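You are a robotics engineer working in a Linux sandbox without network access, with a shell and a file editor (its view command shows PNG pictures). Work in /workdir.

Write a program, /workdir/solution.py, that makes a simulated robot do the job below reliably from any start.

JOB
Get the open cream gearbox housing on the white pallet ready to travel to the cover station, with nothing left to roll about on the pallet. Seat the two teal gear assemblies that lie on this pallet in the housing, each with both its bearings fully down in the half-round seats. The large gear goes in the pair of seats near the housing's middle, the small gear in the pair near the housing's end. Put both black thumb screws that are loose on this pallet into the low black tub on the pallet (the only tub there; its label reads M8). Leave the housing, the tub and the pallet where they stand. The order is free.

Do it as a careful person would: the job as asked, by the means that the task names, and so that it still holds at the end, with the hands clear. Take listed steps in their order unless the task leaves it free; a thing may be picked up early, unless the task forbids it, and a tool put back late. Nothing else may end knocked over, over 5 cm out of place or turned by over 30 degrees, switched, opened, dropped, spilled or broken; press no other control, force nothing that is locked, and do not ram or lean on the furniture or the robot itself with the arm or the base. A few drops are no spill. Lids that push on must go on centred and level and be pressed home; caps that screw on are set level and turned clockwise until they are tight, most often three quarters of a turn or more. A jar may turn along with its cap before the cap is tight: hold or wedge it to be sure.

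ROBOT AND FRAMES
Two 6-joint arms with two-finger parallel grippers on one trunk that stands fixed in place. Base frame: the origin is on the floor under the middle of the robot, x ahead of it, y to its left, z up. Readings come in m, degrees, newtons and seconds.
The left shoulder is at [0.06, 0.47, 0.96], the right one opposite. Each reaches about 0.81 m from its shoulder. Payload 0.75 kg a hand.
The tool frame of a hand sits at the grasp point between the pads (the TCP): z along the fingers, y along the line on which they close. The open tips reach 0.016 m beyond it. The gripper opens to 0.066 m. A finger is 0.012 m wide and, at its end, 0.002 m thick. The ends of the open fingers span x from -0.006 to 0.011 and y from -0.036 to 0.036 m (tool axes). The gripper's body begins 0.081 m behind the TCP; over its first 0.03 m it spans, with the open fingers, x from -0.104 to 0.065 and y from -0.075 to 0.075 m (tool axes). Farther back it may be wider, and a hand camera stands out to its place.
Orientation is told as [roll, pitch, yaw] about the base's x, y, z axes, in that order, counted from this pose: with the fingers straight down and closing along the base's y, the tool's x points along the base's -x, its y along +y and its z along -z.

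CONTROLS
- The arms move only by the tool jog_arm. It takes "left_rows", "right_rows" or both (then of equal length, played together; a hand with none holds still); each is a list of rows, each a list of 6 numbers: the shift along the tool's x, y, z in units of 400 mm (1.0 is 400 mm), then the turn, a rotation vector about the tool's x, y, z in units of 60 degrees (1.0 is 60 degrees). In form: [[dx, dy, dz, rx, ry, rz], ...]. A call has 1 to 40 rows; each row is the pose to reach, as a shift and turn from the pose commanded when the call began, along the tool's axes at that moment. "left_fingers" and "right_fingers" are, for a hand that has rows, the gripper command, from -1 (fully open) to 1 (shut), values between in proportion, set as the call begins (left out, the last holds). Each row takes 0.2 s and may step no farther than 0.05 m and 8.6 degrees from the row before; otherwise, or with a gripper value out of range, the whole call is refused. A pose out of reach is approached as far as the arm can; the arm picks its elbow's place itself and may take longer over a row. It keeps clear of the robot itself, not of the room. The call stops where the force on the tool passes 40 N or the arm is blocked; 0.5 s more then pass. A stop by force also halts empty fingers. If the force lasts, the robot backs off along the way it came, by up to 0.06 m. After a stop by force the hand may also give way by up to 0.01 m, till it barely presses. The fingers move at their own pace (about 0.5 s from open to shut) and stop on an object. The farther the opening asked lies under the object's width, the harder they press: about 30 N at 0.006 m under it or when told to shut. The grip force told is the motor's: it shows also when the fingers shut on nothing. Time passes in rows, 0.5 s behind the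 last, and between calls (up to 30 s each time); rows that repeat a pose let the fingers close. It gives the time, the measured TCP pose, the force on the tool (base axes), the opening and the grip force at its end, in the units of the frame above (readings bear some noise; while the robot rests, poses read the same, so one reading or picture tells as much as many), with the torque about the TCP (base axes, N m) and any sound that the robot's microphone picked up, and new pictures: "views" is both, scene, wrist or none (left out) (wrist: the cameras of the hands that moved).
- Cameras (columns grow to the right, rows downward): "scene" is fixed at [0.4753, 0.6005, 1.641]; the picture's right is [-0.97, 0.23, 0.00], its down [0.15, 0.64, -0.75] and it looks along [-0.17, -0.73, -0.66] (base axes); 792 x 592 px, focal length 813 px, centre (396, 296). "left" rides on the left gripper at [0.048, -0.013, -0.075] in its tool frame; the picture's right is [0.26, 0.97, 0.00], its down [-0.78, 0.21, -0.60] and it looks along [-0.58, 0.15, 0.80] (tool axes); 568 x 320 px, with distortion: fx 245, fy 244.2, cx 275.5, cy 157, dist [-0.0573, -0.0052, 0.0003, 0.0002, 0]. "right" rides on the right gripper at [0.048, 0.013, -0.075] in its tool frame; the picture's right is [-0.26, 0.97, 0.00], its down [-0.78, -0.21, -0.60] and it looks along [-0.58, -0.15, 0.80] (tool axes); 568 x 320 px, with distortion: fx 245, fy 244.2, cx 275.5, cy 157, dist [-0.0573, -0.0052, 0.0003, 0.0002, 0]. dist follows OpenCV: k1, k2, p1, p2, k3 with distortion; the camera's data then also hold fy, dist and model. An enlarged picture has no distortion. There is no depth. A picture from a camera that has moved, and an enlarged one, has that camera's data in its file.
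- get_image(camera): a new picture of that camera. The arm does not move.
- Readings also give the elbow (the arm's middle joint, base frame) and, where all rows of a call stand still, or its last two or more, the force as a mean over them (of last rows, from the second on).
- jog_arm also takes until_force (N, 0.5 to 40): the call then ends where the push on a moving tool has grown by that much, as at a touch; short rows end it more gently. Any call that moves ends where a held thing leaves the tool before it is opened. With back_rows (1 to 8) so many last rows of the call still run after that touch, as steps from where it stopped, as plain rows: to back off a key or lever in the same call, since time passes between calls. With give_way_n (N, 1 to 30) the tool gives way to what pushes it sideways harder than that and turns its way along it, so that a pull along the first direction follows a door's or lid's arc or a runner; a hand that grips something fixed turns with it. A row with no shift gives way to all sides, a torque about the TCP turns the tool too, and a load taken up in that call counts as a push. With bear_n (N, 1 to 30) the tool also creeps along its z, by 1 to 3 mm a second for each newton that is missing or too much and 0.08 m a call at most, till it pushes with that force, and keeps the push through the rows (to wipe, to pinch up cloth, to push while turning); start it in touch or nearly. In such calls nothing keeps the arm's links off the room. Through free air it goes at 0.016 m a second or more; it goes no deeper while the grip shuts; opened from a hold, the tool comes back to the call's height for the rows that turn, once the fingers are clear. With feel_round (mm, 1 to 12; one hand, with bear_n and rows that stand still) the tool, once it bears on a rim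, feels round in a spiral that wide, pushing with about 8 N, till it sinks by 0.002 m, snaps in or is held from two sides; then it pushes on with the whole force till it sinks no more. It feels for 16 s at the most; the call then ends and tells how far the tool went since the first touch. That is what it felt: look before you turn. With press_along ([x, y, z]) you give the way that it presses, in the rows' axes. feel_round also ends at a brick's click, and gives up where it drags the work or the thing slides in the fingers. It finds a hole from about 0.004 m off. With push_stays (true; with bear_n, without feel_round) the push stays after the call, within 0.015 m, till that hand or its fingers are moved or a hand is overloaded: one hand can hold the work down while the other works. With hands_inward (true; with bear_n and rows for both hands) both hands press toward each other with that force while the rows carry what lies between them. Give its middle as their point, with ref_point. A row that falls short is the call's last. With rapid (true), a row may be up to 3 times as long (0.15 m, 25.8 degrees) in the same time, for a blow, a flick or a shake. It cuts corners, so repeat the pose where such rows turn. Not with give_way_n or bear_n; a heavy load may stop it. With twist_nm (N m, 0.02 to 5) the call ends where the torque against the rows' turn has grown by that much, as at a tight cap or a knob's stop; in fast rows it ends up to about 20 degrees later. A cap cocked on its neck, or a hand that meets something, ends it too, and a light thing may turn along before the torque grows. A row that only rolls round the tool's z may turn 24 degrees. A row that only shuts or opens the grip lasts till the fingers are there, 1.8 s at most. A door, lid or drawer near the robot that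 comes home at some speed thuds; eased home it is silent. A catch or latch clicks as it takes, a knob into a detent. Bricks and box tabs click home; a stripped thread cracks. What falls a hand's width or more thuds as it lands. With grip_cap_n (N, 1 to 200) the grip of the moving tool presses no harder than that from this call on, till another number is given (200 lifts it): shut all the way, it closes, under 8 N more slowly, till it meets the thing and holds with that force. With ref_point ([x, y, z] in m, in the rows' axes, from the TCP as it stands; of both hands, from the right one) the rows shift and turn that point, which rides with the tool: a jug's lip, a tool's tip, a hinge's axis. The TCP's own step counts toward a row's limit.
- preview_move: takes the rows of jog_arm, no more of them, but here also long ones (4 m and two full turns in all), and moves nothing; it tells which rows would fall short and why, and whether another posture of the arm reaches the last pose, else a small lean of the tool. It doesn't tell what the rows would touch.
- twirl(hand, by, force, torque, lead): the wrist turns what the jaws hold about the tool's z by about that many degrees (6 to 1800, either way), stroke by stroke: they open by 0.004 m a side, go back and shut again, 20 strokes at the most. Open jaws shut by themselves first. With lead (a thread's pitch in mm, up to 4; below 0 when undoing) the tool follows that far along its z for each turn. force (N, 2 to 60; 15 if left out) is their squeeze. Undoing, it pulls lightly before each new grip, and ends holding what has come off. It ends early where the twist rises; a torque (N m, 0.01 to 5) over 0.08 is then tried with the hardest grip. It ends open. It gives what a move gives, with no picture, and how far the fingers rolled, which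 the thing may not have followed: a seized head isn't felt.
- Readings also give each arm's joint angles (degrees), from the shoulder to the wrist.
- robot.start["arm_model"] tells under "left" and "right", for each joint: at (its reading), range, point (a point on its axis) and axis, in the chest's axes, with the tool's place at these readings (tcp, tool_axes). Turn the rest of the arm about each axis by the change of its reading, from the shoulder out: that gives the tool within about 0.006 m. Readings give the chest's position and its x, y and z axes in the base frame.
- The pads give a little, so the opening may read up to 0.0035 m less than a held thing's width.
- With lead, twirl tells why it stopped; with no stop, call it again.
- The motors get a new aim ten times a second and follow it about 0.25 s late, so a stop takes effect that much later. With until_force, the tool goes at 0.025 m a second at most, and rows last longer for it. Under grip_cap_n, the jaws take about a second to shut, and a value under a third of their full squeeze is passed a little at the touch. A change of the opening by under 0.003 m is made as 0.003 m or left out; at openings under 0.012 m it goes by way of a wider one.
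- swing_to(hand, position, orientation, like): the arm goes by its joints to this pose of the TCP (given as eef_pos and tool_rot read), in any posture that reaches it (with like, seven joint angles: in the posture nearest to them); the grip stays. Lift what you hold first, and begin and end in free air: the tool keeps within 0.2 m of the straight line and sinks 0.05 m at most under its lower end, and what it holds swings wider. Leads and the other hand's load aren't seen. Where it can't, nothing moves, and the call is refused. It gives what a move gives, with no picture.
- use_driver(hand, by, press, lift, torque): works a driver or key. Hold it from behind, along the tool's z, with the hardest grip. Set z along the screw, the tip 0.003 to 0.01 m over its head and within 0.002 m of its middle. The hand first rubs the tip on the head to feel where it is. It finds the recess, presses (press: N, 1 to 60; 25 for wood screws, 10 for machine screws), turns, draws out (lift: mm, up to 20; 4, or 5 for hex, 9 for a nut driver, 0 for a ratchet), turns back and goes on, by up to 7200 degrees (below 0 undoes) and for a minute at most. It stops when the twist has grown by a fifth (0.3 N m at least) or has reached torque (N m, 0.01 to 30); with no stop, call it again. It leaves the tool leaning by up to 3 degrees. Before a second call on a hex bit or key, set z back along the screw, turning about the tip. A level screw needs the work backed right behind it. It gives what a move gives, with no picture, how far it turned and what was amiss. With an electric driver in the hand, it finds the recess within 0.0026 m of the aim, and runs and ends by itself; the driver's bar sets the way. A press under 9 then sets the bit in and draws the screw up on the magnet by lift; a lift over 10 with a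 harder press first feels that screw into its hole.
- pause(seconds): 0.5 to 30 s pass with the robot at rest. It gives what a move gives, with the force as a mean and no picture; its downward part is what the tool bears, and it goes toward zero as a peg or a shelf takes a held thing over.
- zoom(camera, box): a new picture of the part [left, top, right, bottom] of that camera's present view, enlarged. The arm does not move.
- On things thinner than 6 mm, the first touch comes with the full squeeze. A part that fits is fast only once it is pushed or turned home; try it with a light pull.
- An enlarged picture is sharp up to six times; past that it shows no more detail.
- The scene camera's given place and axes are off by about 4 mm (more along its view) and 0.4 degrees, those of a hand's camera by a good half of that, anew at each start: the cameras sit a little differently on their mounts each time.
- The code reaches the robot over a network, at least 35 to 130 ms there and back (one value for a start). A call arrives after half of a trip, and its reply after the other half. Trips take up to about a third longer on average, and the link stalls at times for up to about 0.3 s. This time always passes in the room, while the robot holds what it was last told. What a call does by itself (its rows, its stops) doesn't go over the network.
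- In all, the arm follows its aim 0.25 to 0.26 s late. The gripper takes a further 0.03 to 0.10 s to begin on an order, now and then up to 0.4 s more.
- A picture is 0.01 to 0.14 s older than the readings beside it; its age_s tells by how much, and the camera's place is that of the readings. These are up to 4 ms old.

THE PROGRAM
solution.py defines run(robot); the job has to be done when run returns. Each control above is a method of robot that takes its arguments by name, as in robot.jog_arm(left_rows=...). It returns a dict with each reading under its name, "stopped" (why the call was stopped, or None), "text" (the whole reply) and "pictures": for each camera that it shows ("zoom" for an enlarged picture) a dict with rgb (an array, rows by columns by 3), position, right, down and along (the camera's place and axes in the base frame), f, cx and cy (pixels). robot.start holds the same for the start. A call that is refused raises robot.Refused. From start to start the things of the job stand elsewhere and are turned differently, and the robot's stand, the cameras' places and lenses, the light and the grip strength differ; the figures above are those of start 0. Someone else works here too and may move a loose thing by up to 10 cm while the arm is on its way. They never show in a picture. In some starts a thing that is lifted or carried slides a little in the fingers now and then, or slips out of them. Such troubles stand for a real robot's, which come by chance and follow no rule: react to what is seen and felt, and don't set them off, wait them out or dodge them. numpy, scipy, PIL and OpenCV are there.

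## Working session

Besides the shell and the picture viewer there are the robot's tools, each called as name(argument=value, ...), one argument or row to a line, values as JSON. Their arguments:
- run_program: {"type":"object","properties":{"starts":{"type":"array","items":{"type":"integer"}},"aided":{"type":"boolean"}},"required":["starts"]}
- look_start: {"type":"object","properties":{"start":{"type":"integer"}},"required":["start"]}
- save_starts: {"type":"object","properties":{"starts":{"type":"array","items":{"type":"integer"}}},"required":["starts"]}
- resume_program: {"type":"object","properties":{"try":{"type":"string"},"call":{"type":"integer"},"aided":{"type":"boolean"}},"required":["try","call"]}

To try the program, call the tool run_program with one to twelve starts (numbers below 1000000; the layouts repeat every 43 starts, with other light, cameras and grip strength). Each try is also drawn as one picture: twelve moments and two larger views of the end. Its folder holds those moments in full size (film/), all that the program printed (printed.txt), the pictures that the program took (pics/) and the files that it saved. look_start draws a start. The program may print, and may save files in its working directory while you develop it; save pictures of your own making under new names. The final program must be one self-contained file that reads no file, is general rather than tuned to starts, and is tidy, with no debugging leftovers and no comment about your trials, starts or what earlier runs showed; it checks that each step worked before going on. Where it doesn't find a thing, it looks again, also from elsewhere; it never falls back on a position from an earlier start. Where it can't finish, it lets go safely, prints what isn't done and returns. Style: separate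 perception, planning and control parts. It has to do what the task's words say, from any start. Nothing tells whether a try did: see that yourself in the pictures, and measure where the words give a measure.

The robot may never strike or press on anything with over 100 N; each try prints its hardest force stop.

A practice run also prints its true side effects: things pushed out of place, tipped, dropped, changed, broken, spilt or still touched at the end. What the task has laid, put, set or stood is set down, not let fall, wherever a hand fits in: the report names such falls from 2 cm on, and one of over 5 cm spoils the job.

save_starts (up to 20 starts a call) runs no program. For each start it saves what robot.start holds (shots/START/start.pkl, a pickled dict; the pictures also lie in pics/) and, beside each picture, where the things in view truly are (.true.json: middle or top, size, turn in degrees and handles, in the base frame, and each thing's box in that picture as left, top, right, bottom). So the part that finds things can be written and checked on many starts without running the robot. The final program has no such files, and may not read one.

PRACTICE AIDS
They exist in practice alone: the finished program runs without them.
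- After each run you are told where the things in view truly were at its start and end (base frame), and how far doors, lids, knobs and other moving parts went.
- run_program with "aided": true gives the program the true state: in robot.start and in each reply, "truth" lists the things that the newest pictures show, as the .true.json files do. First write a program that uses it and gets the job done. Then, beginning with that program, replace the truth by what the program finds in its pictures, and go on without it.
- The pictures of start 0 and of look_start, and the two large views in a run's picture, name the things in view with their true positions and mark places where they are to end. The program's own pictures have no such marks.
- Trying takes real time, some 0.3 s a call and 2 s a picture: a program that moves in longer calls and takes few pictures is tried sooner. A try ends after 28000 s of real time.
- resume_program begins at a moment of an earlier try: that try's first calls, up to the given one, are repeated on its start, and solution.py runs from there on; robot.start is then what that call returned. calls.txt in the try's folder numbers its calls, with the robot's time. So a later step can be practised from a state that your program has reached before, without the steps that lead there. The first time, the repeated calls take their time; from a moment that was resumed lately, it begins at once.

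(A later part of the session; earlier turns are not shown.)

```bash
cd /workdir && cat src/f_job.py
```

```text
# ======================================================================================
# The job
# ======================================================================================

SAG = 0.25 * DEG  # about what the weight of a gear may bend a joint by


class Job:
    """Takes stock of the pallet, moves one thing, and so on until nothing is left to do."""
    MOST_STEPS = 14
    MOST_VANTAGES = 6

    def __init__(self, robot):
        self.robot, self.world = robot, World()
        self.hands = [Hand(robot, name) for name in ("left", "right")]
        self.last_look = {hand: hand.reported for hand in self.hands}
        self.scene_offset = Offset()
        for offset in [self.scene_offset] + [hand.arm.offset for hand in self.hands]:
            self.world.belief.add(offset, offset.PRIOR)
        self.upset = False  # whether a setback may have left something fallen over

    # ---- Looking

    def look(self, hand, sag=0.0):
        """Look through the hand's camera; returns the things seen, with the hand's load if it shows."""
        view, seen = hand.view(), []
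        self.world.belief.loosen([hand.arm.offset], HandOffset.drift(remoteness(self.last_look[hand], hand.reported), sag))
        self.last_look[hand] = hand.reported
        pose = fit_held(view, hand.held, hand.tool, Bulk(hand.gap).screens(hand.tool)) if hand.load else None
        if pose is not None:
            hand.load.pose = inverse(hand.tool) @ pose
            seen.append(hand.load)
        return seen + self.world.observe(view, hand.screens)

    def scene_view(self):
        """A picture from the scene camera, enlarged on the pallet once its place is known."""
        view = View.of(self.robot.get_image(camera="scene")["pictures"]["scene"])
        if self.world.pallet:
            corners = np.stack(grid((-0.2, 0.2), (-0.185, 0.185), (0.0, 0.07)), axis=1)
            pixels = np.clip(view.project(apply(self.world.pallet.pose, corners)), 0, view.size)
            box = [int(edge) for edge in (*pixels.min(axis=0), *pixels.max(axis=0))]
            view = View.of(self.robot.zoom(camera="scene", box=box)["pictures"]["zoom"])
        return view.mount(self.scene_offset, view.pose, np.eye(4))

    def take_stock(self):
        """Find everything anew with the scene camera, and what that does not show with the hands' cameras."""
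        world = self.world
        self.park()
        if world.pallet is None:
            world.locate(self.scene_view(), [])
        world.stir()
        world.doubted = {body for body in world.things if body.shape is not SCREW}
        view = self.scene_view()
        if world.one(HOUSING) in world.observe(view, []):
            world.find_pallet(view, [])
        world.survey(view, [], self.upset)
        if world.screws_in_tub and not world.find(view, [], SCREW):
            world.find(view, [], SCREW, fallen=True)
        if world.missing():
            self.look_around(view)

    def look_around(self, scene):
        """Look from the places that show most of what has not been seen yet, until nothing is missing."""
        world = self.world
        ground = world.pallet or world.one(HOUSING) or Body(PALLET, pose_of(world.WORKSPACE))
        middle = ground.position * (1, 1, 0) + PALLET_TOP * Z
        spots = middle + PALLET.spots(25 * MM, 8 * MM) + 20 * MM * Z
        weights = np.where(in_sight(scene, spots, world.things), 0.25, 1.0)
        for hand in self.hands:
            self.look(hand)
        for attempt in range(self.MOST_VANTAGES):
            (tool, _), hand = max(((plan_vantage(hand.arm, hand.lens, middle, spots, weights, world.things), hand) for hand in self.hands),
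                                  key=lambda option: option[0][1])
            self.park(but=hand)
            self.travel(hand, tool, FULL_GAP)
            self.look(hand)
            world.survey(hand.last_view, hand.screens, self.upset or attempt > 2)
            if not world.missing():
                return
            weights *= np.where(in_sight(hand.last_view, spots, hand.screens + world.things), 0.25, 1.0)

    def inspect(self, hand, near, bodies):
        """Look at the bodies from above a pose, and if need be from a second place; True if all were seen."""
        tools = plan_viewpoints(hand.arm, hand.lens, hand.bulk, near, bodies, self.world.things)
        for tool in tools[:1] + [tool for tool in tools if remoteness(tool, tools[0]) > 45 * MM][:1]:
            self.travel(hand, tool)
            if set(bodies) <= set(self.look(hand)):
                return True
        return False

    # ---- Moving

    def travel(self, hand, goal, opening=None):
        """An empty hand keeps above where things may have been moved to; a load is carried low."""
        far = norm(hand.miss(goal)) > 70 * MM
        lowest = PALLET_TOP + 0.13 if hand.load is None and norm(hand.miss(goal)[:2]) > 0.15 else 0.0
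        points = Bulk(opening or hand.gap, hand.load).points
        corners = plan_route(hand.arm, hand.tool, hand.arm.within_reach(goal), points, self.world.things, lowest)
        hand.go(corners, 22 * MM if far else 9 * MM, opening)

    def park(self, but=None):
        """Draw the hands back, out of each other's way and out of the scene camera's."""
        for hand in self.hands:
            goal = hand.arm.posed(hand.arm.shoulder + [0.16, np.sign(hand.arm.shoulder[1]) * 0.12, 0.17])
            if hand is not but and norm(hand.miss(goal)) > 30 * MM:
                self.travel(hand, goal)
                hand.confirm_aim()

    # ---- Taking and putting

    def take(self, hand, body):
        def plan(present):
            grip = plan_grip(hand.arm, body, self.world.others(body), present)
            if grip is None:
                raise Setback(f"there is no room to take the {body.shape.name}")
            return grip

        def sight():
            self.world.belief.loosen([body], spread_of((1.5, 1.5, 0), (0, 0, 1)))
            if body not in self.look(hand):
                self.world.remove(body)
                self.world.mirages += [body.position] * (body.shape is SCREW)
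                self.world.survey(hand.last_view, hand.screens, fallen=True)
                raise Setback(f"the {body.shape.name} is not where it was")

        grip = plan(None)
        for back in (75 * MM, 35 * MM):
            self.travel(hand, backed(grip.tool, back), grip.opening)
            sight()
            grip = plan(hand.tool)
        if norm(hand.miss(backed(grip.tool, 35 * MM))) > 14 * MM:
            self.travel(hand, backed(grip.tool, 35 * MM), grip.opening)
        hand.go([backed(grip.tool, 7 * MM)], opening=grip.opening)
        hand.settle(grip.tool, (2, 2, 2.5), 3)
        relative = inverse(body.pose) @ grip.tool
        self.world.belief.loosen([body], spread_of((1.5, 1.5, 0), (0, 0, 1)))
        self.look(hand)
        hand.settle(body.pose @ relative, (2.5, 2.5, 3), 2)
        hand.set_fingers(0)
        self.world.remove(body)
        if not -4.5 * MM < hand.gap - body.shape.grip_width < 1.5 * MM:
            self.let_go(hand, grip.opening)
            raise Setback(f"the fingers did not shut squarely on the {body.shape.name}")
        hand.load = Body(body.shape, inverse(hand.tool) @ body.pose @ relative @ grip.hold)
        self.look(hand)
        body.pose = hand.held.pose
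        hand.rise(28 * MM)
        self.look(hand, SAG * (body.shape in GEARS))

    def let_go(self, hand, opening):
        hand.load = None
        hand.set_fingers(opening)
        hand.rise(14 * MM)

    def plan_rest(self, hand, place, present=None):
        rest = place.plan(hand.arm, hand.load.shape, hand.load.pose, self.world.things, present)
        if rest is None:
            raise Setback(f"there is no room to set the {hand.load.shape.name} down")
        return rest

    def arrived(self, hand, berth, above):
        """Whether the load is seen to be in the berth, or no higher than this above it."""
        self.world.stir()
        seen = self.look(hand)
        return (hand.load in seen or hand.load.shape is SCREW) and berth.holds(hand.held, 7 * MM, above)

    def lower(self, hand, berth, rest):
        """Bring the load down into the berth, checking half way that it has not caught; True if it got there."""
        hand.settle(shifted(rest, 30 * MM * Z), (0.8, 2, 3), 5)
        hand.wriggle(shifted(rest, 10 * MM * Z), (0.8, 2, 3), 2.5 * MM)
        if not self.arrived(hand, berth, 18 * MM):
            return False
        hand.settle(shifted(rest, berth.pose[:3, 3] - apply(rest, hand.focus)), (2, 2, 2.5), 3)
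        return self.arrived(hand, berth, 5 * MM)

    def set_down(self, hand, berth):
        shape, rest = hand.load.shape, self.plan_rest(hand, berth)
        for _ in range(4):
            self.travel(hand, hand.arm.raised(rest.tool, 40 * MM))
            self.look(hand)
            rest = self.plan_rest(hand, berth, hand.tool)
            if self.lower(hand, berth, rest.tool):
                break
            hand.rise(40 * MM + berth.pose[2, 3] - hand.held.position[2])
            self.look(hand)
            rest = self.plan_rest(hand, berth, hand.tool)
            self.inspect(hand, rest.tool, [berth.anchor])
        else:
            raise Setback(f"the {shape.name} would not go down")
        body = hand.held
        self.world.add(body, spread_of(4, 4))
        self.let_go(hand, rest.opening)
        self.travel(hand, backed(hand.tool, 30 * MM))
        hand.set_fingers(FULL_GAP)
        self.look(hand, SAG * (shape in GEARS))
        self.inspect(hand, rest.tool, [body, berth.anchor])

    def put_in_tub(self, hand, floor):
        rest = self.plan_rest(hand, floor, hand.tool)
        self.travel(hand, hand.arm.raised(rest.tool, 35 * MM))
        self.look(hand)
        rest = self.plan_rest(hand, floor, hand.tool)
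        hand.go([hand.arm.raised(rest.tool, 12 * MM)])
        hand.settle(rest.tool, (3, 3, 3), 3)
        if not TUB.contains(apply(inverse(floor.anchor.pose), hand.held.position - 12 * MM * Z)):
            raise Setback("the thumb screw did not get into the tub")
        self.let_go(hand, rest.opening)
        self.world.screws_in_tub += 1
        self.travel(hand, backed(hand.tool, 40 * MM))

    def put(self, hand, place):
        for _ in range(2):
            if self.inspect(hand, self.plan_rest(hand, place).tool, [place.anchor]):
                (self.set_down if isinstance(place, Berth) else self.put_in_tub)(hand, place)
                return
            self.world.doubted.add(place.anchor)
            self.world.survey(self.scene_view(), [], fallen=False)
            self.world.survey(hand.last_view, hand.screens, fallen=False)
        raise Setback(f"the {place.anchor.shape.name} is not where it was")

    def put_back(self, hand, berth):
        """Set the load down where it came from or, failing that, straight below the hand."""
        try:
            self.set_down(hand, berth)
        except Setback as setback:
            self.note(setback)
        if hand.load:
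            try:
                hand.sink()
            finally:
                self.let_go(hand, hand.gap + 14 * MM)

    def carry_out(self, transfer):
        hand = next(hand for hand in self.hands if hand.arm is transfer.arm)
        self.park(but=hand)
        try:
            self.take(hand, transfer.body)
            self.put(hand, transfer.place)
        except Setback as setback:
            self.note(setback)
            hand.arm.setbacks[transfer.body.shape] += 1
            if hand.load:
                self.put_back(hand, berth_at(transfer.body.pose, self.world.one(HOUSING)))
            else:
                hand.rise(40 * MM)

    def note(self, setback):
        print(f"Setback: {setback}.")
        self.upset = True

    # ---- What is left to do

    def loose_gears(self):
        housing = self.world.one(HOUSING)
        return [gear for shape in GEARS for gear in self.world.all(shape) if not seat_of(housing, shape).holds(gear)]

    def next_transfer(self):
        """Screws come first, while one that falls into the housing can still be fetched out."""
        arms, world = [hand.arm for hand in self.hands], self.world
        housing, tub = world.one(HOUSING), world.one(TUB)
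        if not (housing and world.pallet):
            return None
        transfers = [plan_transfer(arms, screw, Floor(tub), screw_stands(world.pallet, housing, world.others(screw)), world.others(screw))
                     for screw in world.all(SCREW) if tub]
        if not any(transfer.cost < 80 for transfer in transfers):
            transfers += plan_seating(arms, housing, self.loose_gears(), world.things)
        return min((transfer for transfer in transfers if np.isfinite(transfer.cost)), key=lambda transfer: transfer.cost, default=None)

    def undone(self):
        world = self.world
        return ([f"a {shape.name} was not found" for shape in world.missing()]
                + [f"the {gear.shape.name} is not in its seats" for gear in (self.loose_gears() if world.one(HOUSING) else [])]
                + ["a thumb screw is not in the tub" for _ in world.all(SCREW)])

    def work(self):
        for steps_left in range(self.MOST_STEPS, -1, -1):
            try:
                self.take_stock()
                transfer = self.next_transfer() if steps_left else None
                if transfer is None:
                    self.park()
                    break
                self.carry_out(transfer)
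            except Setback as setback:
                self.note(setback)
        print("Not done: " + "; ".join(self.undone()) + "." if self.undone() else "Both gears are seated, and both screws are in the tub.")


def run(robot):
    Job(robot).work()
```

```bash
cd /workdir && cat src/a_geometry.py src/b_shapes.py
```

```text
"""Seat two gear assemblies in the gearbox housing and put two thumb screws into the tub.

Parts: geometry, shapes, perception, planning, control, and the job itself.
Lengths are in metres; a pose is a 4 x 4 matrix.
"""
import collections
import functools
import itertools

import cv2
import numpy as np
from scipy.linalg import block_diag
from scipy.spatial import ConvexHull
from scipy.spatial.transform import Rotation

# ======================================================================================
# Geometry: these take single vectors and poses as well as stacks of them
# ======================================================================================

MM = 0.001
DEG = np.pi / 180
X, Y, Z = np.eye(3)


def norm(v):
    return np.linalg.norm(v, axis=-1)


def unit(v):
    return np.asarray(v, float) / np.maximum(norm(v), 1e-12)[..., None]


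def dot(a, b):
    return np.sum(a * b, axis=-1)


def times(amounts, vectors):
    return np.asarray(amounts)[..., None] * vectors


def grid(*choices):
    """All combinations of the choices, as one array for each."""
    return [values.ravel() for values in np.meshgrid(*choices, indexing="ij")]


def rotation(vector):
    return Rotation.from_rotvec(np.array(vector, float)).as_matrix()


def rotate(matrix, vector):
    return (matrix @ np.asarray(vector)[..., None])[..., 0]


def pose_of(position=(0, 0, 0), axes=np.eye(3)):
    pose = np.zeros(np.broadcast_shapes(np.shape(position)[:-1], axes.shape[:-2]) + (4, 4))
    pose[..., :3, :3], pose[..., :3, 3], pose[..., 3, 3] = axes, position, 1
    return pose


def flat_pose(position, yaw):
    return pose_of(position, rotation(times(yaw, Z)))


def yaw_of(pose):
    return np.arctan2(pose[..., 1, 0], pose[..., 0, 0])


def axes_from(z, y):
    """Right-handed axes with this z, and y as near to the given one as it can be."""
    z = unit(z)
    y = unit(y - times(dot(z, y), z))
    return np.stack(np.broadcast_arrays(np.cross(y, z), y, z), axis=-1)


def inverse(pose):
    back = np.swapaxes(pose[..., :3, :3], -1, -2)
    return pose_of(-rotate(back, pose[..., :3, 3]), back)


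def apply(pose, points):
    """Many points under one pose, or one point under many poses."""
    return np.asarray(points) @ np.swapaxes(pose[..., :3, :3], -1, -2) + pose[..., :3, 3]


def shifted(pose, shift):
    return pose_of(pose[..., :3, 3] + shift, pose[..., :3, :3])


def turned(pose, vector, pivot=None):
    """The pose turned by a rotation vector about a point (left out: about its own origin)."""
    pivot = pose[..., :3, 3] if pivot is None else pivot
    turn = rotation(vector)
    return pose_of(pivot + rotate(turn, pose[..., :3, 3] - pivot), turn @ pose[..., :3, :3])


def difference(start, end):
    """Shift and rotation vector, six numbers, that take one pose to another."""
    return np.append(end[:3, 3] - start[:3, 3], Rotation.from_matrix(end[:3, :3] @ start[:3, :3].T).as_rotvec())


def remoteness(start, end):
    """The distance between two poses, a turn counting as the way that it moves the hand."""
    change = difference(start, end)
    return np.hypot(norm(change[:3]), 0.2 * norm(change[3:]))


def changed(pose, change, pivot=None):
    return shifted(turned(pose, change[..., 3:], pivot), change[..., :3])


def carry_over(lever):
    """The matrix that turns a small shift and turn at one point into those at a point this far from it."""
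    return np.block([[np.eye(3), np.cross(lever, np.eye(3))], [np.zeros((3, 3)), np.eye(3)]])


def turn_onto(a, b):
    """The shortest rotation vector that takes direction a to direction b."""
    axis = np.cross(unit(a), unit(b))
    return times(np.arctan2(norm(axis), dot(unit(a), unit(b))), unit(axis))


# ======================================================================================
# Shapes: what the parts and the gripper look like, and the room they take up
# ======================================================================================

PALLET_TOP = 0.92
LIGHT, TEAL = 0, 1  # picture channels that edges are looked for in


class Edges:
    """Points on a body's edges, each with its tangent and a direction into the face it bounds.

    sign tells whether that face is higher (1) or lower (-1) in the channel, or either (0).
    """

    def __init__(self, rows):
        self.rows = rows
        self.point, self.tangent, self.inward = rows[:, 0:3], rows[:, 3:6], rows[:, 6:9]
        self.channel, self.sign = rows[:, 9].astype(int), rows[:, 10]

    def __len__(self):
        return len(self.rows)

    def __getitem__(self, which):
        return Edges(self.rows[which])

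    @staticmethod
    def make(point, tangent, inward, channel, sign):
        columns = [np.broadcast_to(v, point.shape) for v in (point, tangent, inward)]
        return Edges(np.hstack(columns + [np.tile([channel, sign], (len(point), 1))]))

    @staticmethod
    def join(parts):
        return Edges(np.vstack([part.rows for part in parts]))


def line_edge(start, end, inward, sign, channel=LIGHT, step=2.5 * MM):
    start, end = np.asarray(start, float), np.asarray(end, float)
    count = max(1, int(norm(end - start) / step))
    share = (np.arange(count)[:, None] + 0.5) / count
    return Edges.make(start + share * (end - start), unit(end - start), inward, channel, sign)


def arc_edge(centre, u, v, radius, span, sign, step=2.5 * MM):
    """An arc from direction u towards v; the face it bounds lies inside it."""
    count = max(3, int(radius * span / step))
    angle = (np.arange(count)[:, None] + 0.5) / count * span
    out = np.cos(angle) * u + np.sin(angle) * v
    return Edges.make(centre + radius * out, np.cos(angle) * v - np.sin(angle) * u, -out, LIGHT, sign)


def box_distance(points, low, high, corner=0.0):
    """Signed distance to a box whose upright edges are rounded."""
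    low, high = np.asarray(low, float), np.asarray(high, float)
    q = np.abs(points - (low + high) / 2) - (high - low) / 2
    a, b = q[..., 0] + corner, q[..., 1] + corner
    side = np.hypot(np.maximum(a, 0), np.maximum(b, 0)) + np.minimum(np.maximum(a, b), 0) - corner
    return extruded(side, q[..., 2])


def extruded(side, end):
    return np.hypot(np.maximum(side, 0), np.maximum(end, 0)) + np.minimum(np.maximum(side, end), 0)


def box_surface(low, high, step):
    axes = [np.linspace(a, b, 2 + int((b - a) / step)) for a, b in zip(low, high)]
    points = np.stack(np.meshgrid(*axes), axis=-1).reshape(-1, 3)
    return points[np.any((points == low) | (points == high), axis=1)] * MM


def lying(height, yaws, pitch=0.0):
    """Poses at a height above the pallet's top, pitched, then turned by each of the yaws, in degrees."""
    return flat_pose((PALLET_TOP + height) * Z, np.array(yaws) * DEG) @ pose_of(axes=rotation(pitch * DEG * Y))


class Pallet:
    """Origin in the middle of the top face, a rectangle with its corners cut off."""
    name = "pallet"
    rests = lying(0.0, range(-6, 7, 2))
    radius = 0.25
    half = np.array([191, 175]) * MM
    cut = 36 * MM

    def __init__(self):
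        quarter = [self.half * (1, 0), self.half - (0, self.cut), self.half - (self.cut, 0), self.half * (0, 1)]
        parts = []
        for signs in itertools.product((-1, 1), repeat=2):
            corners = [np.append(corner * signs, 0) for corner in quarter]
            parts += [line_edge(a, b, -unit(a + b), 1, step=step * MM) for a, b, step in zip(corners, corners[1:], (7, 3, 7))]
        self._edges = Edges.join(parts)

    def edges(self, eye):
        return self._edges

    def beyond(self, points):
        """How far outside the outline the points are, seen from above."""
        q = np.abs(points[..., :2]) - self.half
        return np.maximum(q.max(axis=-1), (q.sum(axis=-1) + self.cut) / np.sqrt(2))

    def spots(self, step, border):
        """A grid of points on the top face that keep this far inside the outline."""
        spots = np.stack(grid(*(np.arange(-half + border, half - border, step) for half in self.half), [0.0]), axis=1)
        return spots[self.beyond(spots) < MM - border]

    def distance(self, points):
        return np.maximum(self.beyond(points), points[..., 2])


class Housing:
    """Origin in the middle of the top face, x along the shafts, y towards the roomy end."""
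    name = "housing"
    rests = lying(78 * MM, range(0, 360, 4))
    least_share, least_count = 0.7, 120
    radius = 0.125
    seat_y = {"large gear": 13.5 * MM, "small gear": -52.5 * MM}

    def __init__(self):
        parts = []
        for side in (-1, 1):
            def across(y, x0, x1, inward):
                parts.append(line_edge(np.array([side * x0, y, 0]) * MM, np.array([side * x1, y, 0]) * MM, inward * Y, 1))

            def along(x, y0, y1, inward):
                parts.append(line_edge(np.array([side * x, y0, 0]) * MM, np.array([side * x, y1, 0]) * MM, side * inward * X, 1))

            for y0, y1 in ((-84.7, -63.3), (-41.7, 2.7), (24.3, 48.5)):  # outer lips
                along(66.8, y0 + 1, y1 - 1, -1)
                across(y0, 54.5, 66, 1)
                across(y1, 54.5, 66, -1)
            for y0, y1 in ((-76, -64), (-41, -29), (-10, 2), (25, 37)):
                along(53.2, y0, y1, 1)
            for y0, y1 in ((-28.5, -10.5), (37.5, 82.7)):  # lands beside the seats
                along(30, y0 + 1, y1 - 1, 1)
            along(52, 50, 87, -1)
            for seat in (13.5, -52.5):
                across(seat + 24, 31, 52, 1)
                across(seat - 24, 31, 52, -1)
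                for x, radius in ((30, 24), (53.2, 10.8), (66.8, 10.8)):
                    parts.append(arc_edge(np.array([side * x, seat, 0]) * MM, Y, -Z, radius * MM, np.pi, 0, 4 * MM))
            for end, inner in ((1, 82.7), (-1, -84.9)):  # end flanges
                across(inner, 0, 29, end)
                across(end * 110.5, 0, 27, -end)
                parts.append(arc_edge(np.array([side * 27, end * 85.5, 0]) * MM, side * X, end * Y, 25 * MM, np.pi / 2, 1))
        for y in (101.5, -98.5):  # brass inserts
            parts.append(arc_edge(y * MM * Y, X, Y, 3.4 * MM, 2 * np.pi, -1, 2 * MM))
        self._edges = Edges.join(parts)

    def edges(self, eye):
        return self._edges

    def distance(self, points):
        p = points / MM
        x, y, z = np.abs(p[..., 0]), p[..., 1], p[..., 2]
        solid = np.minimum.reduce([box_distance(p, (-52, -110.5, -8), (52, 110.5, 0), 25),
                                   box_distance(p, (-45, -98, -78), (45, 96, 0), 12),
                                   box_distance(p, (-56, -108, -78), (56, 106, -72), 18),
                                   box_distance(p, (-67, -84.7, -32), (67, 48.5, 0))])
        off_axis = np.hypot(np.minimum(np.abs(y - 13.5), np.abs(y + 52.5)), z)
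        hollow = np.minimum.reduce([box_distance(p, (-30, -84.9, -72), (30, 82.7, 200)),
                                    extruded(off_axis - 24, x - 53), off_axis - 10.8])
        return np.maximum(solid, -hollow) * MM

    def seat(self, gear_name):
        return self.seat_y[gear_name] * Y


class Tub:
    """Origin in the middle of its underside. Its corners and its foot are rounded."""
    name = "tub"
    rests = lying(0.0, range(0, 180, 6))
    least_share, least_count = 0.7, 70
    colour, swatch = "black", box_surface((-62, -42, 5), (62, 42, 48), 20)
    radius = 0.1
    half = np.array([69.5, 49.5]) * MM
    height, floor, wall, rounding = 52 * MM, 3 * MM, 2 * MM, 4.5 * MM

    def edges(self, eye):
        parts, core = [], self.half - self.rounding
        for out, run, reach, length in ((X, Y, *core), (Y, X, *core[::-1])):
            for normal in (out, -out):
                ends, foot = (length - 2 * MM) * run, reach * normal + self.rounding * Z
                if (eye - foot) @ normal > self.rounding:
                    outward = unit((eye - foot)[2] * normal - (eye - foot) @ normal * Z)
                    outline = foot + self.rounding * outward
                else:
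                    outward = unit(normal + Z)
                    outline = (reach + self.rounding - 0.5 * MM) * normal + self.height * Z
                    floor = (reach + 1.5 * MM) * normal + (self.floor + MM) * Z  # it shows lighter than the walls
                    parts.append(line_edge(floor - ends, floor + ends, -normal, 1, step=5 * MM))
                parts.append(line_edge(outline - ends, outline + ends, -outward, -1, step=3 * MM))
        for signs in itertools.product((-1, 1), repeat=2):
            corner = np.append(core * signs, 0)
            for outward in np.outer((-1, 1), unit(np.cross(Z, eye - corner))):
                if np.all(outward[:2] * signs > 0):
                    outline = corner + self.rounding * outward
                    parts.append(line_edge(outline + 5 * MM * Z, outline + 50 * MM * Z, -outward, -1, step=3 * MM))
        return Edges.join(parts)

    def contains(self, point):
        return bool(np.all(np.abs(point[:2]) < self.half) and point[2] < self.height)

    def distance(self, points):
        core, inner = self.half - self.rounding, self.half - self.wall
        solid = np.maximum(box_distance(points, (*-core, self.rounding), (*core, 1.0)) - self.rounding, points[..., 2] - self.height)
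        return np.maximum(solid, -box_distance(points, (*-inner, self.floor), (*inner, 1.0), 3 * MM))


class Spindle:
    """A row of cylinders along x, each given as start, end, radius and rounding in mm, and its look."""
    LOOKS = {"teal": (TEAL, 1), "dark": (LIGHT, -1), "metal": (LIGHT, 0)}

    def __init__(self, name, cylinders, grip_width, step):
        self.name, self.grip_width, self.step = name, grip_width * MM, step * MM
        self.cylinders = [(*np.array(sizes) * MM, look) for *sizes, look in cylinders]
        self.radius = max(np.hypot(max(-a, b), r) for a, b, r, *_ in self.cylinders)
        _, _, girth, _, self.colour = self.cylinders[0]
        self.swatch = arc_edge(0 * X, Y, Z, girth - 4 * MM, 2 * np.pi, 0, girth / 4).point
        self.surface = np.vstack([arc_edge(x * X, Y, Z, r, 2 * np.pi, 0, max(r / 4, 3 * MM)).point
                                  for a, b, r, *_ in self.cylinders for x in np.linspace(a, b, 2 + int((b - a) / 0.01))])

    def edges(self, eye):
        """The outline as seen from the eye."""
        off_axis = max(np.hypot(eye[1], eye[2]), 1e-6)
        parts = []
        for start, end, radius, rounding, look in self.cylinders:
            if look is None:
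                continue
            channel, sign = self.LOOKS[look]
            for side in (-1, 1) if off_axis > radius else ():
                angle = np.arctan2(eye[2], eye[1]) + side * np.arccos(radius / off_axis)
                out = np.array([0, np.cos(angle), np.sin(angle)])
                parts.append(line_edge((start + MM) * X + radius * out, (end - MM) * X + radius * out, -out, sign, channel, 0.6 * self.step))
            for x, normal in ((start, -X), (end, X)):
                if self.distance(x * X + MM * normal + radius * Y) < 0:
                    continue
                rim = arc_edge(x * X - rounding * normal, Y, Z, radius - rounding - 2 * MM * (look == "teal"), 2 * np.pi, sign, self.step)
                side_on, end_on = dot(rim.point - eye, rim.inward), dot(eye - rim.point, normal)
                out = unit(times(np.abs(side_on), normal) - times(np.abs(end_on), rim.inward))
                parts.append(Edges.make(rim.point + rounding * out, rim.tangent, -out, channel, sign)[side_on * end_on < 0])
        return Edges.join(parts)

    def distance(self, points):
        x, r = points[..., 0], np.hypot(points[..., 1], points[..., 2])
        return np.minimum.reduce([extruded(r - radius + rounding, np.abs(x - (a + b) / 2) - (b - a) / 2 + rounding) - rounding
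                                  for a, b, radius, rounding, _ in self.cylinders])


class Gear(Spindle):
    """Origin in the middle of the wheel; the long end of the shaft points along x."""
    least_share, least_count = 0.52, 70
    span = 44 * MM  # from the middle to the middle of a bearing

    def __init__(self, name, mass, wheel_radius, wheel_width, hub_radius, short_end, grip_radii):
        discs = [(-wheel_width / 2, wheel_width / 2, wheel_radius, 0, "teal"), (-51, -37, 23.5, 1, "metal"), (37, 51, 23.5, 1, "metal")]
        shaft = [(-37, 37, hub_radius, 0, "dark"), (-short_end, -51, 6.85, 0.5, "dark"), (51, 88.5, 6.85, 0.5, "dark")]
        super().__init__(name, discs + shaft, wheel_width, 2.5)
        self.mass, self.discs = mass, Spindle(name, discs, wheel_width, 2.5)
        self.grip_radii = np.array(grip_radii) * MM  # how far from the axis the fingertips may take the wheel
        self.rests = lying(wheel_radius * MM, range(0, 360, 8))
        self.odd_rests = np.vstack([lying(height * MM, range(0, 360, 8), pitch) for pitch in (-16, 0, 16)
                                    for height in (wheel_radius, 85, 78 + wheel_radius)])

    def edges(self, eye):
        """The outline, and the rims of the bearings' black seals, which lie a little deeper than their faces."""
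        parts = [super().edges(eye)]
        for x, way in ((-51, -1), (-37, 1), (37, -1), (51, 1)):
            sight = unit(eye - x * MM * X)
            if way * sight[0] > 0.2:
                parts.append(arc_edge((x * X + 0.9 * sight * (0, 1, 1) / abs(sight[0])) * MM, Y, Z, 19.6 * MM, 2 * np.pi, -1, self.step))
        return Edges.join(parts)


class Screw(Spindle):
    """Origin in the middle of the knob; x points away from the shank."""
    least_share, least_count = 0.7, 40
    span, mass = 14 * MM, 0.0
    rests = lying(28.5 * MM, [0], -90)
    odd_rests = np.vstack([lying(8 * MM, range(0, 360, 20), -14), lying(5.5 * MM, [0], 90)])

    def __init__(self):
        super().__init__("thumb screw", [(-5.5, 5.5, 9, 0.7, "dark"), (-11.5, -5.5, 5.5, 0, None), (-28.5, -11.5, 3, 0.5, "metal")], 18, 1.5)


PALLET, HOUSING, TUB, SCREW = Pallet(), Housing(), Tub(), Screw()
LARGE_GEAR, SMALL_GEAR = Gear("large gear", 0.3, 46, 24, 14.1, 66, (23, 28, 33)), Gear("small gear", 0.17, 24, 27, 12, 59, (16.5,))
GEARS = LARGE_GEAR, SMALL_GEAR


class Convex:
    """A convex solid given by its corners."""

    def __init__(self, corners):
        self.corners = np.asarray(corners, float)
        self.planes = ConvexHull(self.corners).equations
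        self.radius = norm(self.corners).max()

    def distance(self, points):
        return (points @ self.planes[:, :3].T + self.planes[:, 3]).max(axis=-1)


class Body:
    """A shape at a pose."""

    def __init__(self, shape, pose):
        self.shape, self.pose = shape, pose

    @property
    def position(self):
        return self.pose[:3, 3]

    def distance(self, points):
        return self.shape.distance((points - self.position) @ self.pose[:3, :3])

    def nudge(self, change):
        self.pose = changed(self.pose, change)


FULL_GAP = 66 * MM
TIPS = np.array([4, 0, 16]) * MM  # the point between the fingertips, in the tool frame
# Sections of a finger in the tool frame, mm: z, least and greatest x, inner and outer y from the jaw.
FINGER_SECTIONS = [(16, -0.9, 8.9, 0.1, 2.3), (-24, -14.9, 17.2, 4.0, 19.4), (-36, -20, 20, 5, 24),
                   (-50, -27, 29, 6, 27), (-75, -28, 27, 6.5, 27)]
# Boxes round the rail, the wrist, the camera and the bracket opposite it, mm.
HAND_BOXES = [((-20, -76, -104), (20, 76, -73)), ((-40, -36, -200), (36, 36, -95)),
              ((20, -27, -96), (66, 27, -72)), ((-116, -24, -140), (-60, 24, -94))]


def finger_corners(sections, side):
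    """Corners of each section, in order round it, for the jaw at y = 0."""
    return np.array([[(x0, side * y0, z), (x1, side * y0, z), (x1, side * y1, z), (x0, side * y1, z)]
                     for z, x0, x1, y0, y1 in sections]) * MM


class Fingertips:
    """The outlines of both fingertips as their own hand's camera sees them."""
    radius = 0.1

    def __init__(self, gap):
        parts = []
        for side in (-1, 1):
            tip, back = finger_corners(FINGER_SECTIONS[:2], side) + side * gap / 2 * Y
            parts += [line_edge(tip[2], back[2], -X, -1, step=2 * MM), line_edge(tip[0], back[0], side * Y, -1, step=2 * MM),
                      line_edge(tip[0] + MM * X, tip[1] - MM * X, side * Y - Z, -1, step=0.8 * MM)]
        self._edges = Edges.join(parts)

    def edges(self, eye):
        return self._edges

    def distance(self, points):
        return np.full(points.shape[:-1], 1.0)


FINGER_PARTS = [(side, Convex(finger_corners(part, side).reshape(-1, 3)))
                for side in (-1, 1) for part in (FINGER_SECTIONS[:3], FINGER_SECTIONS[2:])]


def finger_surface(side):
    levels = np.array([16, 12, 8, 4, 0, -5, -10, -16, -24, -30, -36, -43, -50, -58, -66, -75])
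    table = np.array(FINGER_SECTIONS)[::-1]
    corners = finger_corners(np.stack([np.interp(levels, table[:, 0], column) for column in table.T], axis=1), side)
    return np.vstack([corners + share * (np.roll(corners, 1, axis=1) - corners) for share in (0, 1 / 3, 2 / 3)]).reshape(-1, 3)


FINGER_SURFACES = {side: finger_surface(side) for side in (-1, 1)}
HAND_SURFACE = np.vstack([box_surface(low, high, 16) for low, high in HAND_BOXES])


def finger_points(gap):
    return np.vstack([points + side * gap / 2 * Y for side, points in FINGER_SURFACES.items()])


class Bulk:
    """The room that a hand takes up with its fingers at some gap, and with a load posed in the tool frame."""

    def __init__(self, gap, load=None):
        self.parts = [Body(part, pose_of(side * gap / 2 * Y)) for side, part in FINGER_PARTS]
        self.points = np.vstack([finger_points(gap), HAND_SURFACE])
        if load:
            self.parts.append(load)
            self.points = np.vstack([self.points, apply(load.pose, load.shape.surface)])

    def screens(self, tool):
        """The bodies that block the view of the hand's own camera."""
        return [Body(part.shape, tool @ part.pose) for part in self.parts]
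```

```bash
cd /workdir && cat src/e_control.py && cat dev/v3.py dev/v4.py dev/tab.py
```

```text
# ======================================================================================
# Control
# ======================================================================================

class Setback(Exception):
    """A step did not work out. The job takes stock and goes on from there."""


class Friction:
    """How far beyond its goal each joint must be aimed, turning back or forth; refined while moving."""
    USUAL = np.array([[-0.15, -0.7, -0.6, -0.2, -0.4, -0.2], [0.15, 0.8, 0.4, 0.2, 0.15, 0.2]]) * DEG
    STRETCHED = np.array([[0, -7.0, 0, 0, 0, 0], [0, -1.5, 0, 0, 0, 0]]) * DEG  # more for each metre of the upper arm's span
    LOADED = np.array([[0, -3.3, -1.1, 0, -0.5, 0], [0, -1.7, -0.7, 0, -0.5, 0]]) * DEG  # and for each kilogram in the hand
    LEEWAY = np.array([0.7, 1.6, 1.6, 1.2, 1.2, 1.2]) * DEG
    EASING = np.array([0, 3, 0.3, 0, 0, 0]) * DEG  # how fast a heavy joint at rest is eased off the brink of slipping

    def __init__(self, arm):
        self.arm, self.learnt, self.mass = arm, np.zeros((2, 6)), 0.0
        self.lead, self.run, self.eased = np.zeros((3, 6))  # run: how far each joint has last been asked to turn one way

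    def usual(self, pose):
        upper, _, hinge, _ = self.arm.links(pose)
        return self.USUAL + self.STRETCHED * dot(np.cross(upper, -Z), hinge) + self.LOADED * self.mass

    def relax(self, pose):
        """The lead at which the joints push on nothing, where a stop leaves them."""
        back, forth = self.usual(pose) + self.learnt - self.LOADED * self.mass
        self.lead, self.run = 0.3 * back + 0.7 * forth, np.zeros(6)
        return self.lead

    def advance(self, pose, turns):
        """The lead to give the joints after they are asked to turn by this much more.

        While only one of shoulder and elbow turns, the other leans the same way, so that their friction reads as little force.
        """
        back, forth = self.usual(pose) + self.learnt
        other = turns[[0, 2, 1, 3, 4, 5]]
        resting = (self.EASING > 0) & (np.abs(turns) < 0.015 * DEG + 0.03 * np.abs(other))
        leaning = np.where(resting, np.clip(other / (0.1 * DEG), -0.4, 0.4), np.sign(turns))
        missing = (back + forth) / 2 + leaning * (forth - back) / 2 - self.lead
        most = np.where(resting, self.EASING, np.where(missing * turns > 0, 10, 0.3) * np.abs(turns))
        change = np.clip(missing, -most, most)
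        self.lead, self.eased = self.lead + change, (self.eased + change) * resting
        self.run = np.where(resting, self.run, self.run * (self.run * turns > 0) + turns)
        return self.lead

    def learn(self, pose, lag):
        """Take note of how far the joints came to rest behind their aim; returns what is believable of it."""
        usual, way, asked = self.usual(pose), np.sign(self.run), np.abs(self.run)
        moved = asked - (lag - self.lead) * way
        dragged, stuck = (moved > 0.25 * DEG) & (asked > 0.4 * DEG), (moved < 0.35 * asked) & (asked > 0.08 * DEG)
        lag = np.clip(lag, usual[0] - self.LEEWAY, usual[1] + self.LEEWAY)
        same_way = np.array([way < 0, way > 0])
        surprise = np.sum((lag - self.eased - usual - self.learnt) * same_way, axis=0)
        self.learnt += surprise * np.where(same_way, 0.7, 0.3) * dragged + surprise * same_way * (stuck & (surprise * way > 0))
        self.lead, self.run = lag + 0.1 * DEG * way * stuck, np.zeros(6)
        return lag


class Hand:
    """Moves one arm by its readings, and keeps what its fingers hold."""
    PICTURE_BOX = [50, 0, 510, 259]
    ROWS = 24
    LIGHT_JOINTS = np.array([1, 0, 0, 1, 1, 1])  # the less weight a joint bears, the better it follows small moves
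    ALL_BUT_SHOULDER = np.array([1, 0, 1, 1, 1, 1])

    def __init__(self, robot, name):
        self.robot, self.name = robot, name
        self.arm = Arm(name, robot.start["arm_model"][name], np.array(robot.start["chest position"]))
        self.friction = Friction(self.arm)
        self._read(robot.start)
        upright = pose_of(self.reported[:3, 3], DOWN)
        self.aim = upright if norm(difference(upright, self.reported)) < 1.5 * DEG else self.reported
        self.mount = inverse(self.reported) @ camera_pose(robot.start["pictures"][name])
        self.mount_shifts = []
        self.last_view = None
        self.lens = None  # the camera of that view, its pose being in the tool frame
        self.load = None  # the held body, its pose being in the tool frame

    def _read(self, reply):
        axes = Rotation.from_euler("xyz", reply[self.name + "_tool_rot"], degrees=True).as_matrix() @ DOWN
        self.reported = pose_of(reply[self.name + "_eef_pos"], axes)
        self.gap, self.joints = reply[self.name + "_finger_gap"], list(reply[self.name + "_joint angles"])

    @property
    def tool(self):
        return self.arm.offset.true(self.reported)

    @property
    def held(self):
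        return Body(self.load.shape, self.tool @ self.load.pose)

    @property
    def bulk(self):
        return Bulk(self.gap, self.load)

    @property
    def screens(self):
        return self.bulk.screens(self.tool)

    def view(self):
        """A picture from the hand's camera, placed where the fingertips show that camera to sit."""
        view = View.of(self.robot.zoom(camera=self.name, box=self.PICTURE_BOX)["pictures"]["zoom"])
        self.reported = view.pose @ inverse(self.mount)
        if self.load is None and len(self.mount_shifts) < 7:
            fit = fit_near(view, Body(Fingertips(self.gap), self.reported), [], spread_of(3, 0.25), 14)
            if fit.share > 0.75:
                self.mount_shifts.append(apply(inverse(fit.pose), view.eye) - self.mount[:3, 3])
        self.lens = view.at(shifted(self.mount, np.median(self.mount_shifts or [np.zeros(3)], axis=0)))
        self.last_view = view.mount(self.arm.offset, self.reported, self.lens.pose)
        return view

    def _jog(self, aims, opening):
        """Pass the arm's aim through these poses; False if the arm was stopped."""
        steps = np.reshape([difference(self.aim, aim) for aim in aims], (-1, 2, 3))
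        order = {self.name + "_rows": (steps @ self.aim[:3, :3] / [[0.4], [60 * DEG]]).reshape(-1, 6).tolist()}
        if opening is not None:
            order[self.name + "_fingers"] = float(np.clip(1 - 2 * opening / FULL_GAP, -1, 1))
        try:
            reply = self.robot.jog_arm(**order)
        except self.robot.Refused as refusal:
            raise Setback(f"a move was refused ({refusal})") from refusal
        self._read(reply)
        self.aim = aims[-1]
        if reply["stopped"]:
            self.aim = self.arm.after(self.reported, self.friction.relax(self.reported))
        if self.load and self.gap < 2 * MM:
            name, self.load = self.load.shape.name, None
            raise Setback(f"the {name} has slipped out of the fingers")
        return not reply["stopped"]

    def confirm_aim(self):
        """Name the arm's aim outright, in free air: rows only ever shift it, and a stop leaves it uncertain."""
        angles = Rotation.from_matrix(self.aim[:3, :3] @ DOWN).as_euler("xyz", degrees=True)
        self._read(self.robot.swing_to(hand=self.name, position=self.aim[:3, 3].tolist(), orientation=angles.tolist(), like=self.joints))
        self.friction.lead = self.arm.turns(self.reported, self.aim)

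    def set_fingers(self, opening):
        self._jog([self.aim], opening)
        self.friction.lead = self.arm.turns(self.reported, self.aim)

    def _aims_to(self, start, end):
        """Aims a row apart. Lifting a gear, the shoulder is led slowly, or it sticks."""
        step = difference(start, end)
        lift = -self.arm.turns(start, end)[1] * (self.friction.mass > 0)
        count = 1 + int(max(norm(step[:3]) / 0.045, norm(step[3:]) / (7.5 * DEG), lift / DEG))
        return [changed(start, step * (index + 1) / count) for index in range(count)]

    def _follow(self, poses, opening):
        """Pass through poses that lie close together; False if the arm was stopped."""
        previous, aims = self.reported, [self.aim]
        self.friction.mass = self.load.shape.mass if self.load else 0.0
        for pose in self.arm.tack(previous, [self.arm.offset.reported(pose) for pose in poses], 26 * MM + 0.055 * self.friction.mass):
            before, lead = self.friction.lead, self.friction.advance(pose, self.arm.turns(previous, pose))
            if np.abs(lead - before).max() > 0.8 * DEG:
                aims += self._aims_to(aims[-1], self.arm.after(previous, lead))
            aims += self._aims_to(aims[-1], self.arm.after(pose, lead))
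            previous = pose
        aims += aims[-1:] * (len(aims) > 4)
        if not all(self._jog(aims[first:first + self.ROWS], opening) for first in range(1, len(aims), self.ROWS)):
            return False
        lag = self.arm.turns(self.reported, self.aim)
        believable = self.friction.learn(self.reported, lag)
        if np.any(believable != lag):
            self.aim = self.arm.after(self.reported, believable)
        return True

    def go(self, corners, step=8 * MM, opening=None):
        """Move along straight lines. Near full stretch friction reads as force, so a stop there is passed over."""
        path = [pose for start, end in zip([self.tool] + corners, corners) for pose in self.arm.glide(start, end, step)]
        for _ in range(8):
            if self._follow(path, opening):
                return
            if self.arm.spare(self.tool) > 45 * MM:
                break
            ahead = min(1 + np.argmin([remoteness(self.tool, pose) for pose in path]), len(path) - 1)
            path = self.arm.glide(self.tool, path[ahead], step) + path[ahead + 1:]
        raise Setback(f"the {self.name} hand was stopped on its way")

    @property
    def focus(self):
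        """The point that matters in the tool frame: the middle of the load, or else between the fingertips."""
        return self.load.position if self.load else TIPS

    def miss(self, goal):
        return apply(goal, self.focus) - apply(self.tool, self.focus)

    def _nearest_move(self, joints, change, tolerance):
        """The turns of these joints that come nearest to a shift and turn of the focus, and their miss in tolerances."""
        tolerance = np.append(np.array(tolerance) * MM, [1.2 * DEG] * 3)
        effect = carry_over(self.tool[:3, :3] @ self.focus) @ self.arm.jacobian(self.reported) * joints / tolerance[:, None]
        turns = np.linalg.lstsq(effect, change / tolerance, rcond=1e-6)[0]
        return turns, np.abs(change / tolerance - effect @ turns).max()

    def _easiest(self, goal, tolerance):
        """The pose within the tolerance of the goal that spares the heavy joints most; None if the hand is there."""
        error = np.append(self.miss(goal), difference(self.tool, goal)[3:])
        for joints, allowed in ((0, 1), (self.LIGHT_JOINTS, 0.7), (self.ALL_BUT_SHOULDER, 0.7)):
            turns, miss = self._nearest_move(joints, error, tolerance)
            if miss < allowed:
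                return self.arm.offset.true(self.arm.after(self.reported, turns)) if turns.any() else None
        return goal

    def settle(self, goal, tolerance, tries=4):
        """Correct until the focus is within the tolerance, in mm for each base axis, of its goal."""
        for _ in range(tries):
            pose = self._easiest(goal, tolerance)
            if pose is None:
                return
            self.go([pose])

    def wriggle(self, goal, tolerance, sway):
        """Go slowly to the goal, swaying along the line between the fingers, so that a load that lands on an edge slides off it."""
        goal = self._easiest(goal, tolerance)
        if goal is not None:
            turns, _ = self._nearest_move(self.LIGHT_JOINTS, np.append(sway * self.tool[:3, 1], np.zeros(3)), (1, 1, 1))
            move = self.arm.jacobian(self.reported) @ turns
            path = zip(self.arm.glide(self.tool, goal, MM), itertools.cycle((0.6, 1, 0, -0.6, -1, 0)))
            self._follow([changed(pose, phase * move) for pose, phase in path] + [goal], None)

    def rise(self, height):
        self.settle(self.arm.raised(self.tool, height), (5, 5, 4), 3)

    def sink(self):
        """Go straight down until the load rests on something."""
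        while clearance(apply(self.tool, self.bulk.points), []) > MM:
            level = self.tool[2, 3]
            self.settle(shifted(self.tool, -8 * MM * Z), (5, 5, 4), 2)
            if self.tool[2, 3] > level - 2 * MM:
                return
from lib import *
R,M=pickle.load(open(sys.argv[1]+'/rec.pkl','rb')); r=[r for r in R if r['n']<=int(sys.argv[2])][-1]
things=[Body(SH[n],p) for n,p,s in r['things']]
for h in ARMS:
    o=[x for x in R if x['hand']==h and x['n']<=r['n']]
    if o: ARMS[h].offset.values=o[-1]['offset']
tub=[b for b in things if b.shape is TUB][0]
for b in things:
    print(b.shape.name,b.position*1000,b.pose[:3,0])
    if b.shape is SCREW:
        others=[o for o in things if o is not b]
        for a in ARMS.values():
            g=plan_grip(a,b,others); print('  ',a.name,g and (round(g.cost,1),a.attitude(g.tool)[3:]/DEG,a.spare(g.tool)))
            if g:
                d=Floor(tub).plan(a,SCREW,g.hold,others); print('     drop',d and (round(d.cost,1),(d.tool@d.hold)[:3,3]*1000,(d.tool@d.hold)[:3,0]))
from lib import *
import glob
rng=np.random.default_rng(1); res=[]
def layout(k):
    T=json.load(open(glob.glob('/workdir/shots/%d/pics/*scene*.true.json'%k)[0])); T=T['things'] if isinstance(T,dict) else T
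    B=bodies_from_truth(T); p=[t for t in T if t['name']=='workpiece pallet' and t['centre'][1]>-.3][0]
    return B,Body(PALLET,pose_of([*p['centre'][:2],.92]))
def cases(ks,n):
  for k in ks:
    B,pal=layout(k); others=[v for kk,v in B.items() if kk!='screws']
    if len(others)<4 or not B['screws']: continue
    m=0
    while m<n:
        s0=B['screws'][rng.integers(len(B['screws']))].position; a=rng.uniform(0,6.3)
        p=s0*(1,1,0)+rng.uniform(.03,.12)*np.array([np.cos(a),np.sin(a),0])
        b=Body(SCREW,shifted(SCREW.odd_rests[rng.integers(18)],p)); pts=apply(b.pose,SCREW.surface)
        room=min(o.distance(pts).min() for o in others)
        if PALLET.beyond(apply(inverse(pal.pose),pts)).max()>0 or room<0: continue
        m+=1; yield k,b,others,room,B
if __name__=='__main__':
  t0=time.time()
  for k,b,others,room,B in cases([0,2,3,4,6,7,10,12,13],8):
    gs=[plan_grip(a,b,others) for a in ARMS.values()]; c=min([g.cost for g in gs if g]+[99]); res.append((room*1000,c))
  res=np.array(res); print(time.time()-t0,len(res))
  for lo,hi in((0,5),(5,10),(10,20),(20,30),(30,45),(45,200)):
    r=res[(res[:,0]>=lo)&(res[:,0]<hi)]; print(lo,hi,np.sort(r[:,1]).round())
import json,pickle,glob,numpy as np
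def truth(i):
    th={}
    for c in ['scene','left','right']:
        for t in json.load(open(f'/workdir/shots/{i}/pics/000_{c}.true.json'))['things']:
            if t['name'] in('track roller',):continue
            k=(t['name'],tuple(t.get('centre',t.get('top'))))
            if k not in th: th[k]=t
    return list(th.values())
if __name__=='__main__':
  for i in range(32):
    s=pickle.load(open(f'shots/{i}/start.pkl','rb'))
    T=truth(i)
    def g(n): return [t for t in T if t['name']==n and t.get('centre',[0,0])[1]>-.4]
    def f(n): return ' '.join('(%.3f %.3f %4d%s)'%(t['centre'][0],t['centre'][1],t['yaw'],'' if not t['tilt'] else ' T%d'%t['tilt']) for t in g(n))
    print(i,'H',f('gearbox housing'),'S',f('small gear assembly'),'L',f('large gear assembly'),'T',f('parts tub'),'s',f('thumb screw'),g('gearbox housing')[0]['foot_top_z'][0], 'cam',np.round(s['pictures']['scene']['position'],2),int(s['pictures']['scene']['f']))
```

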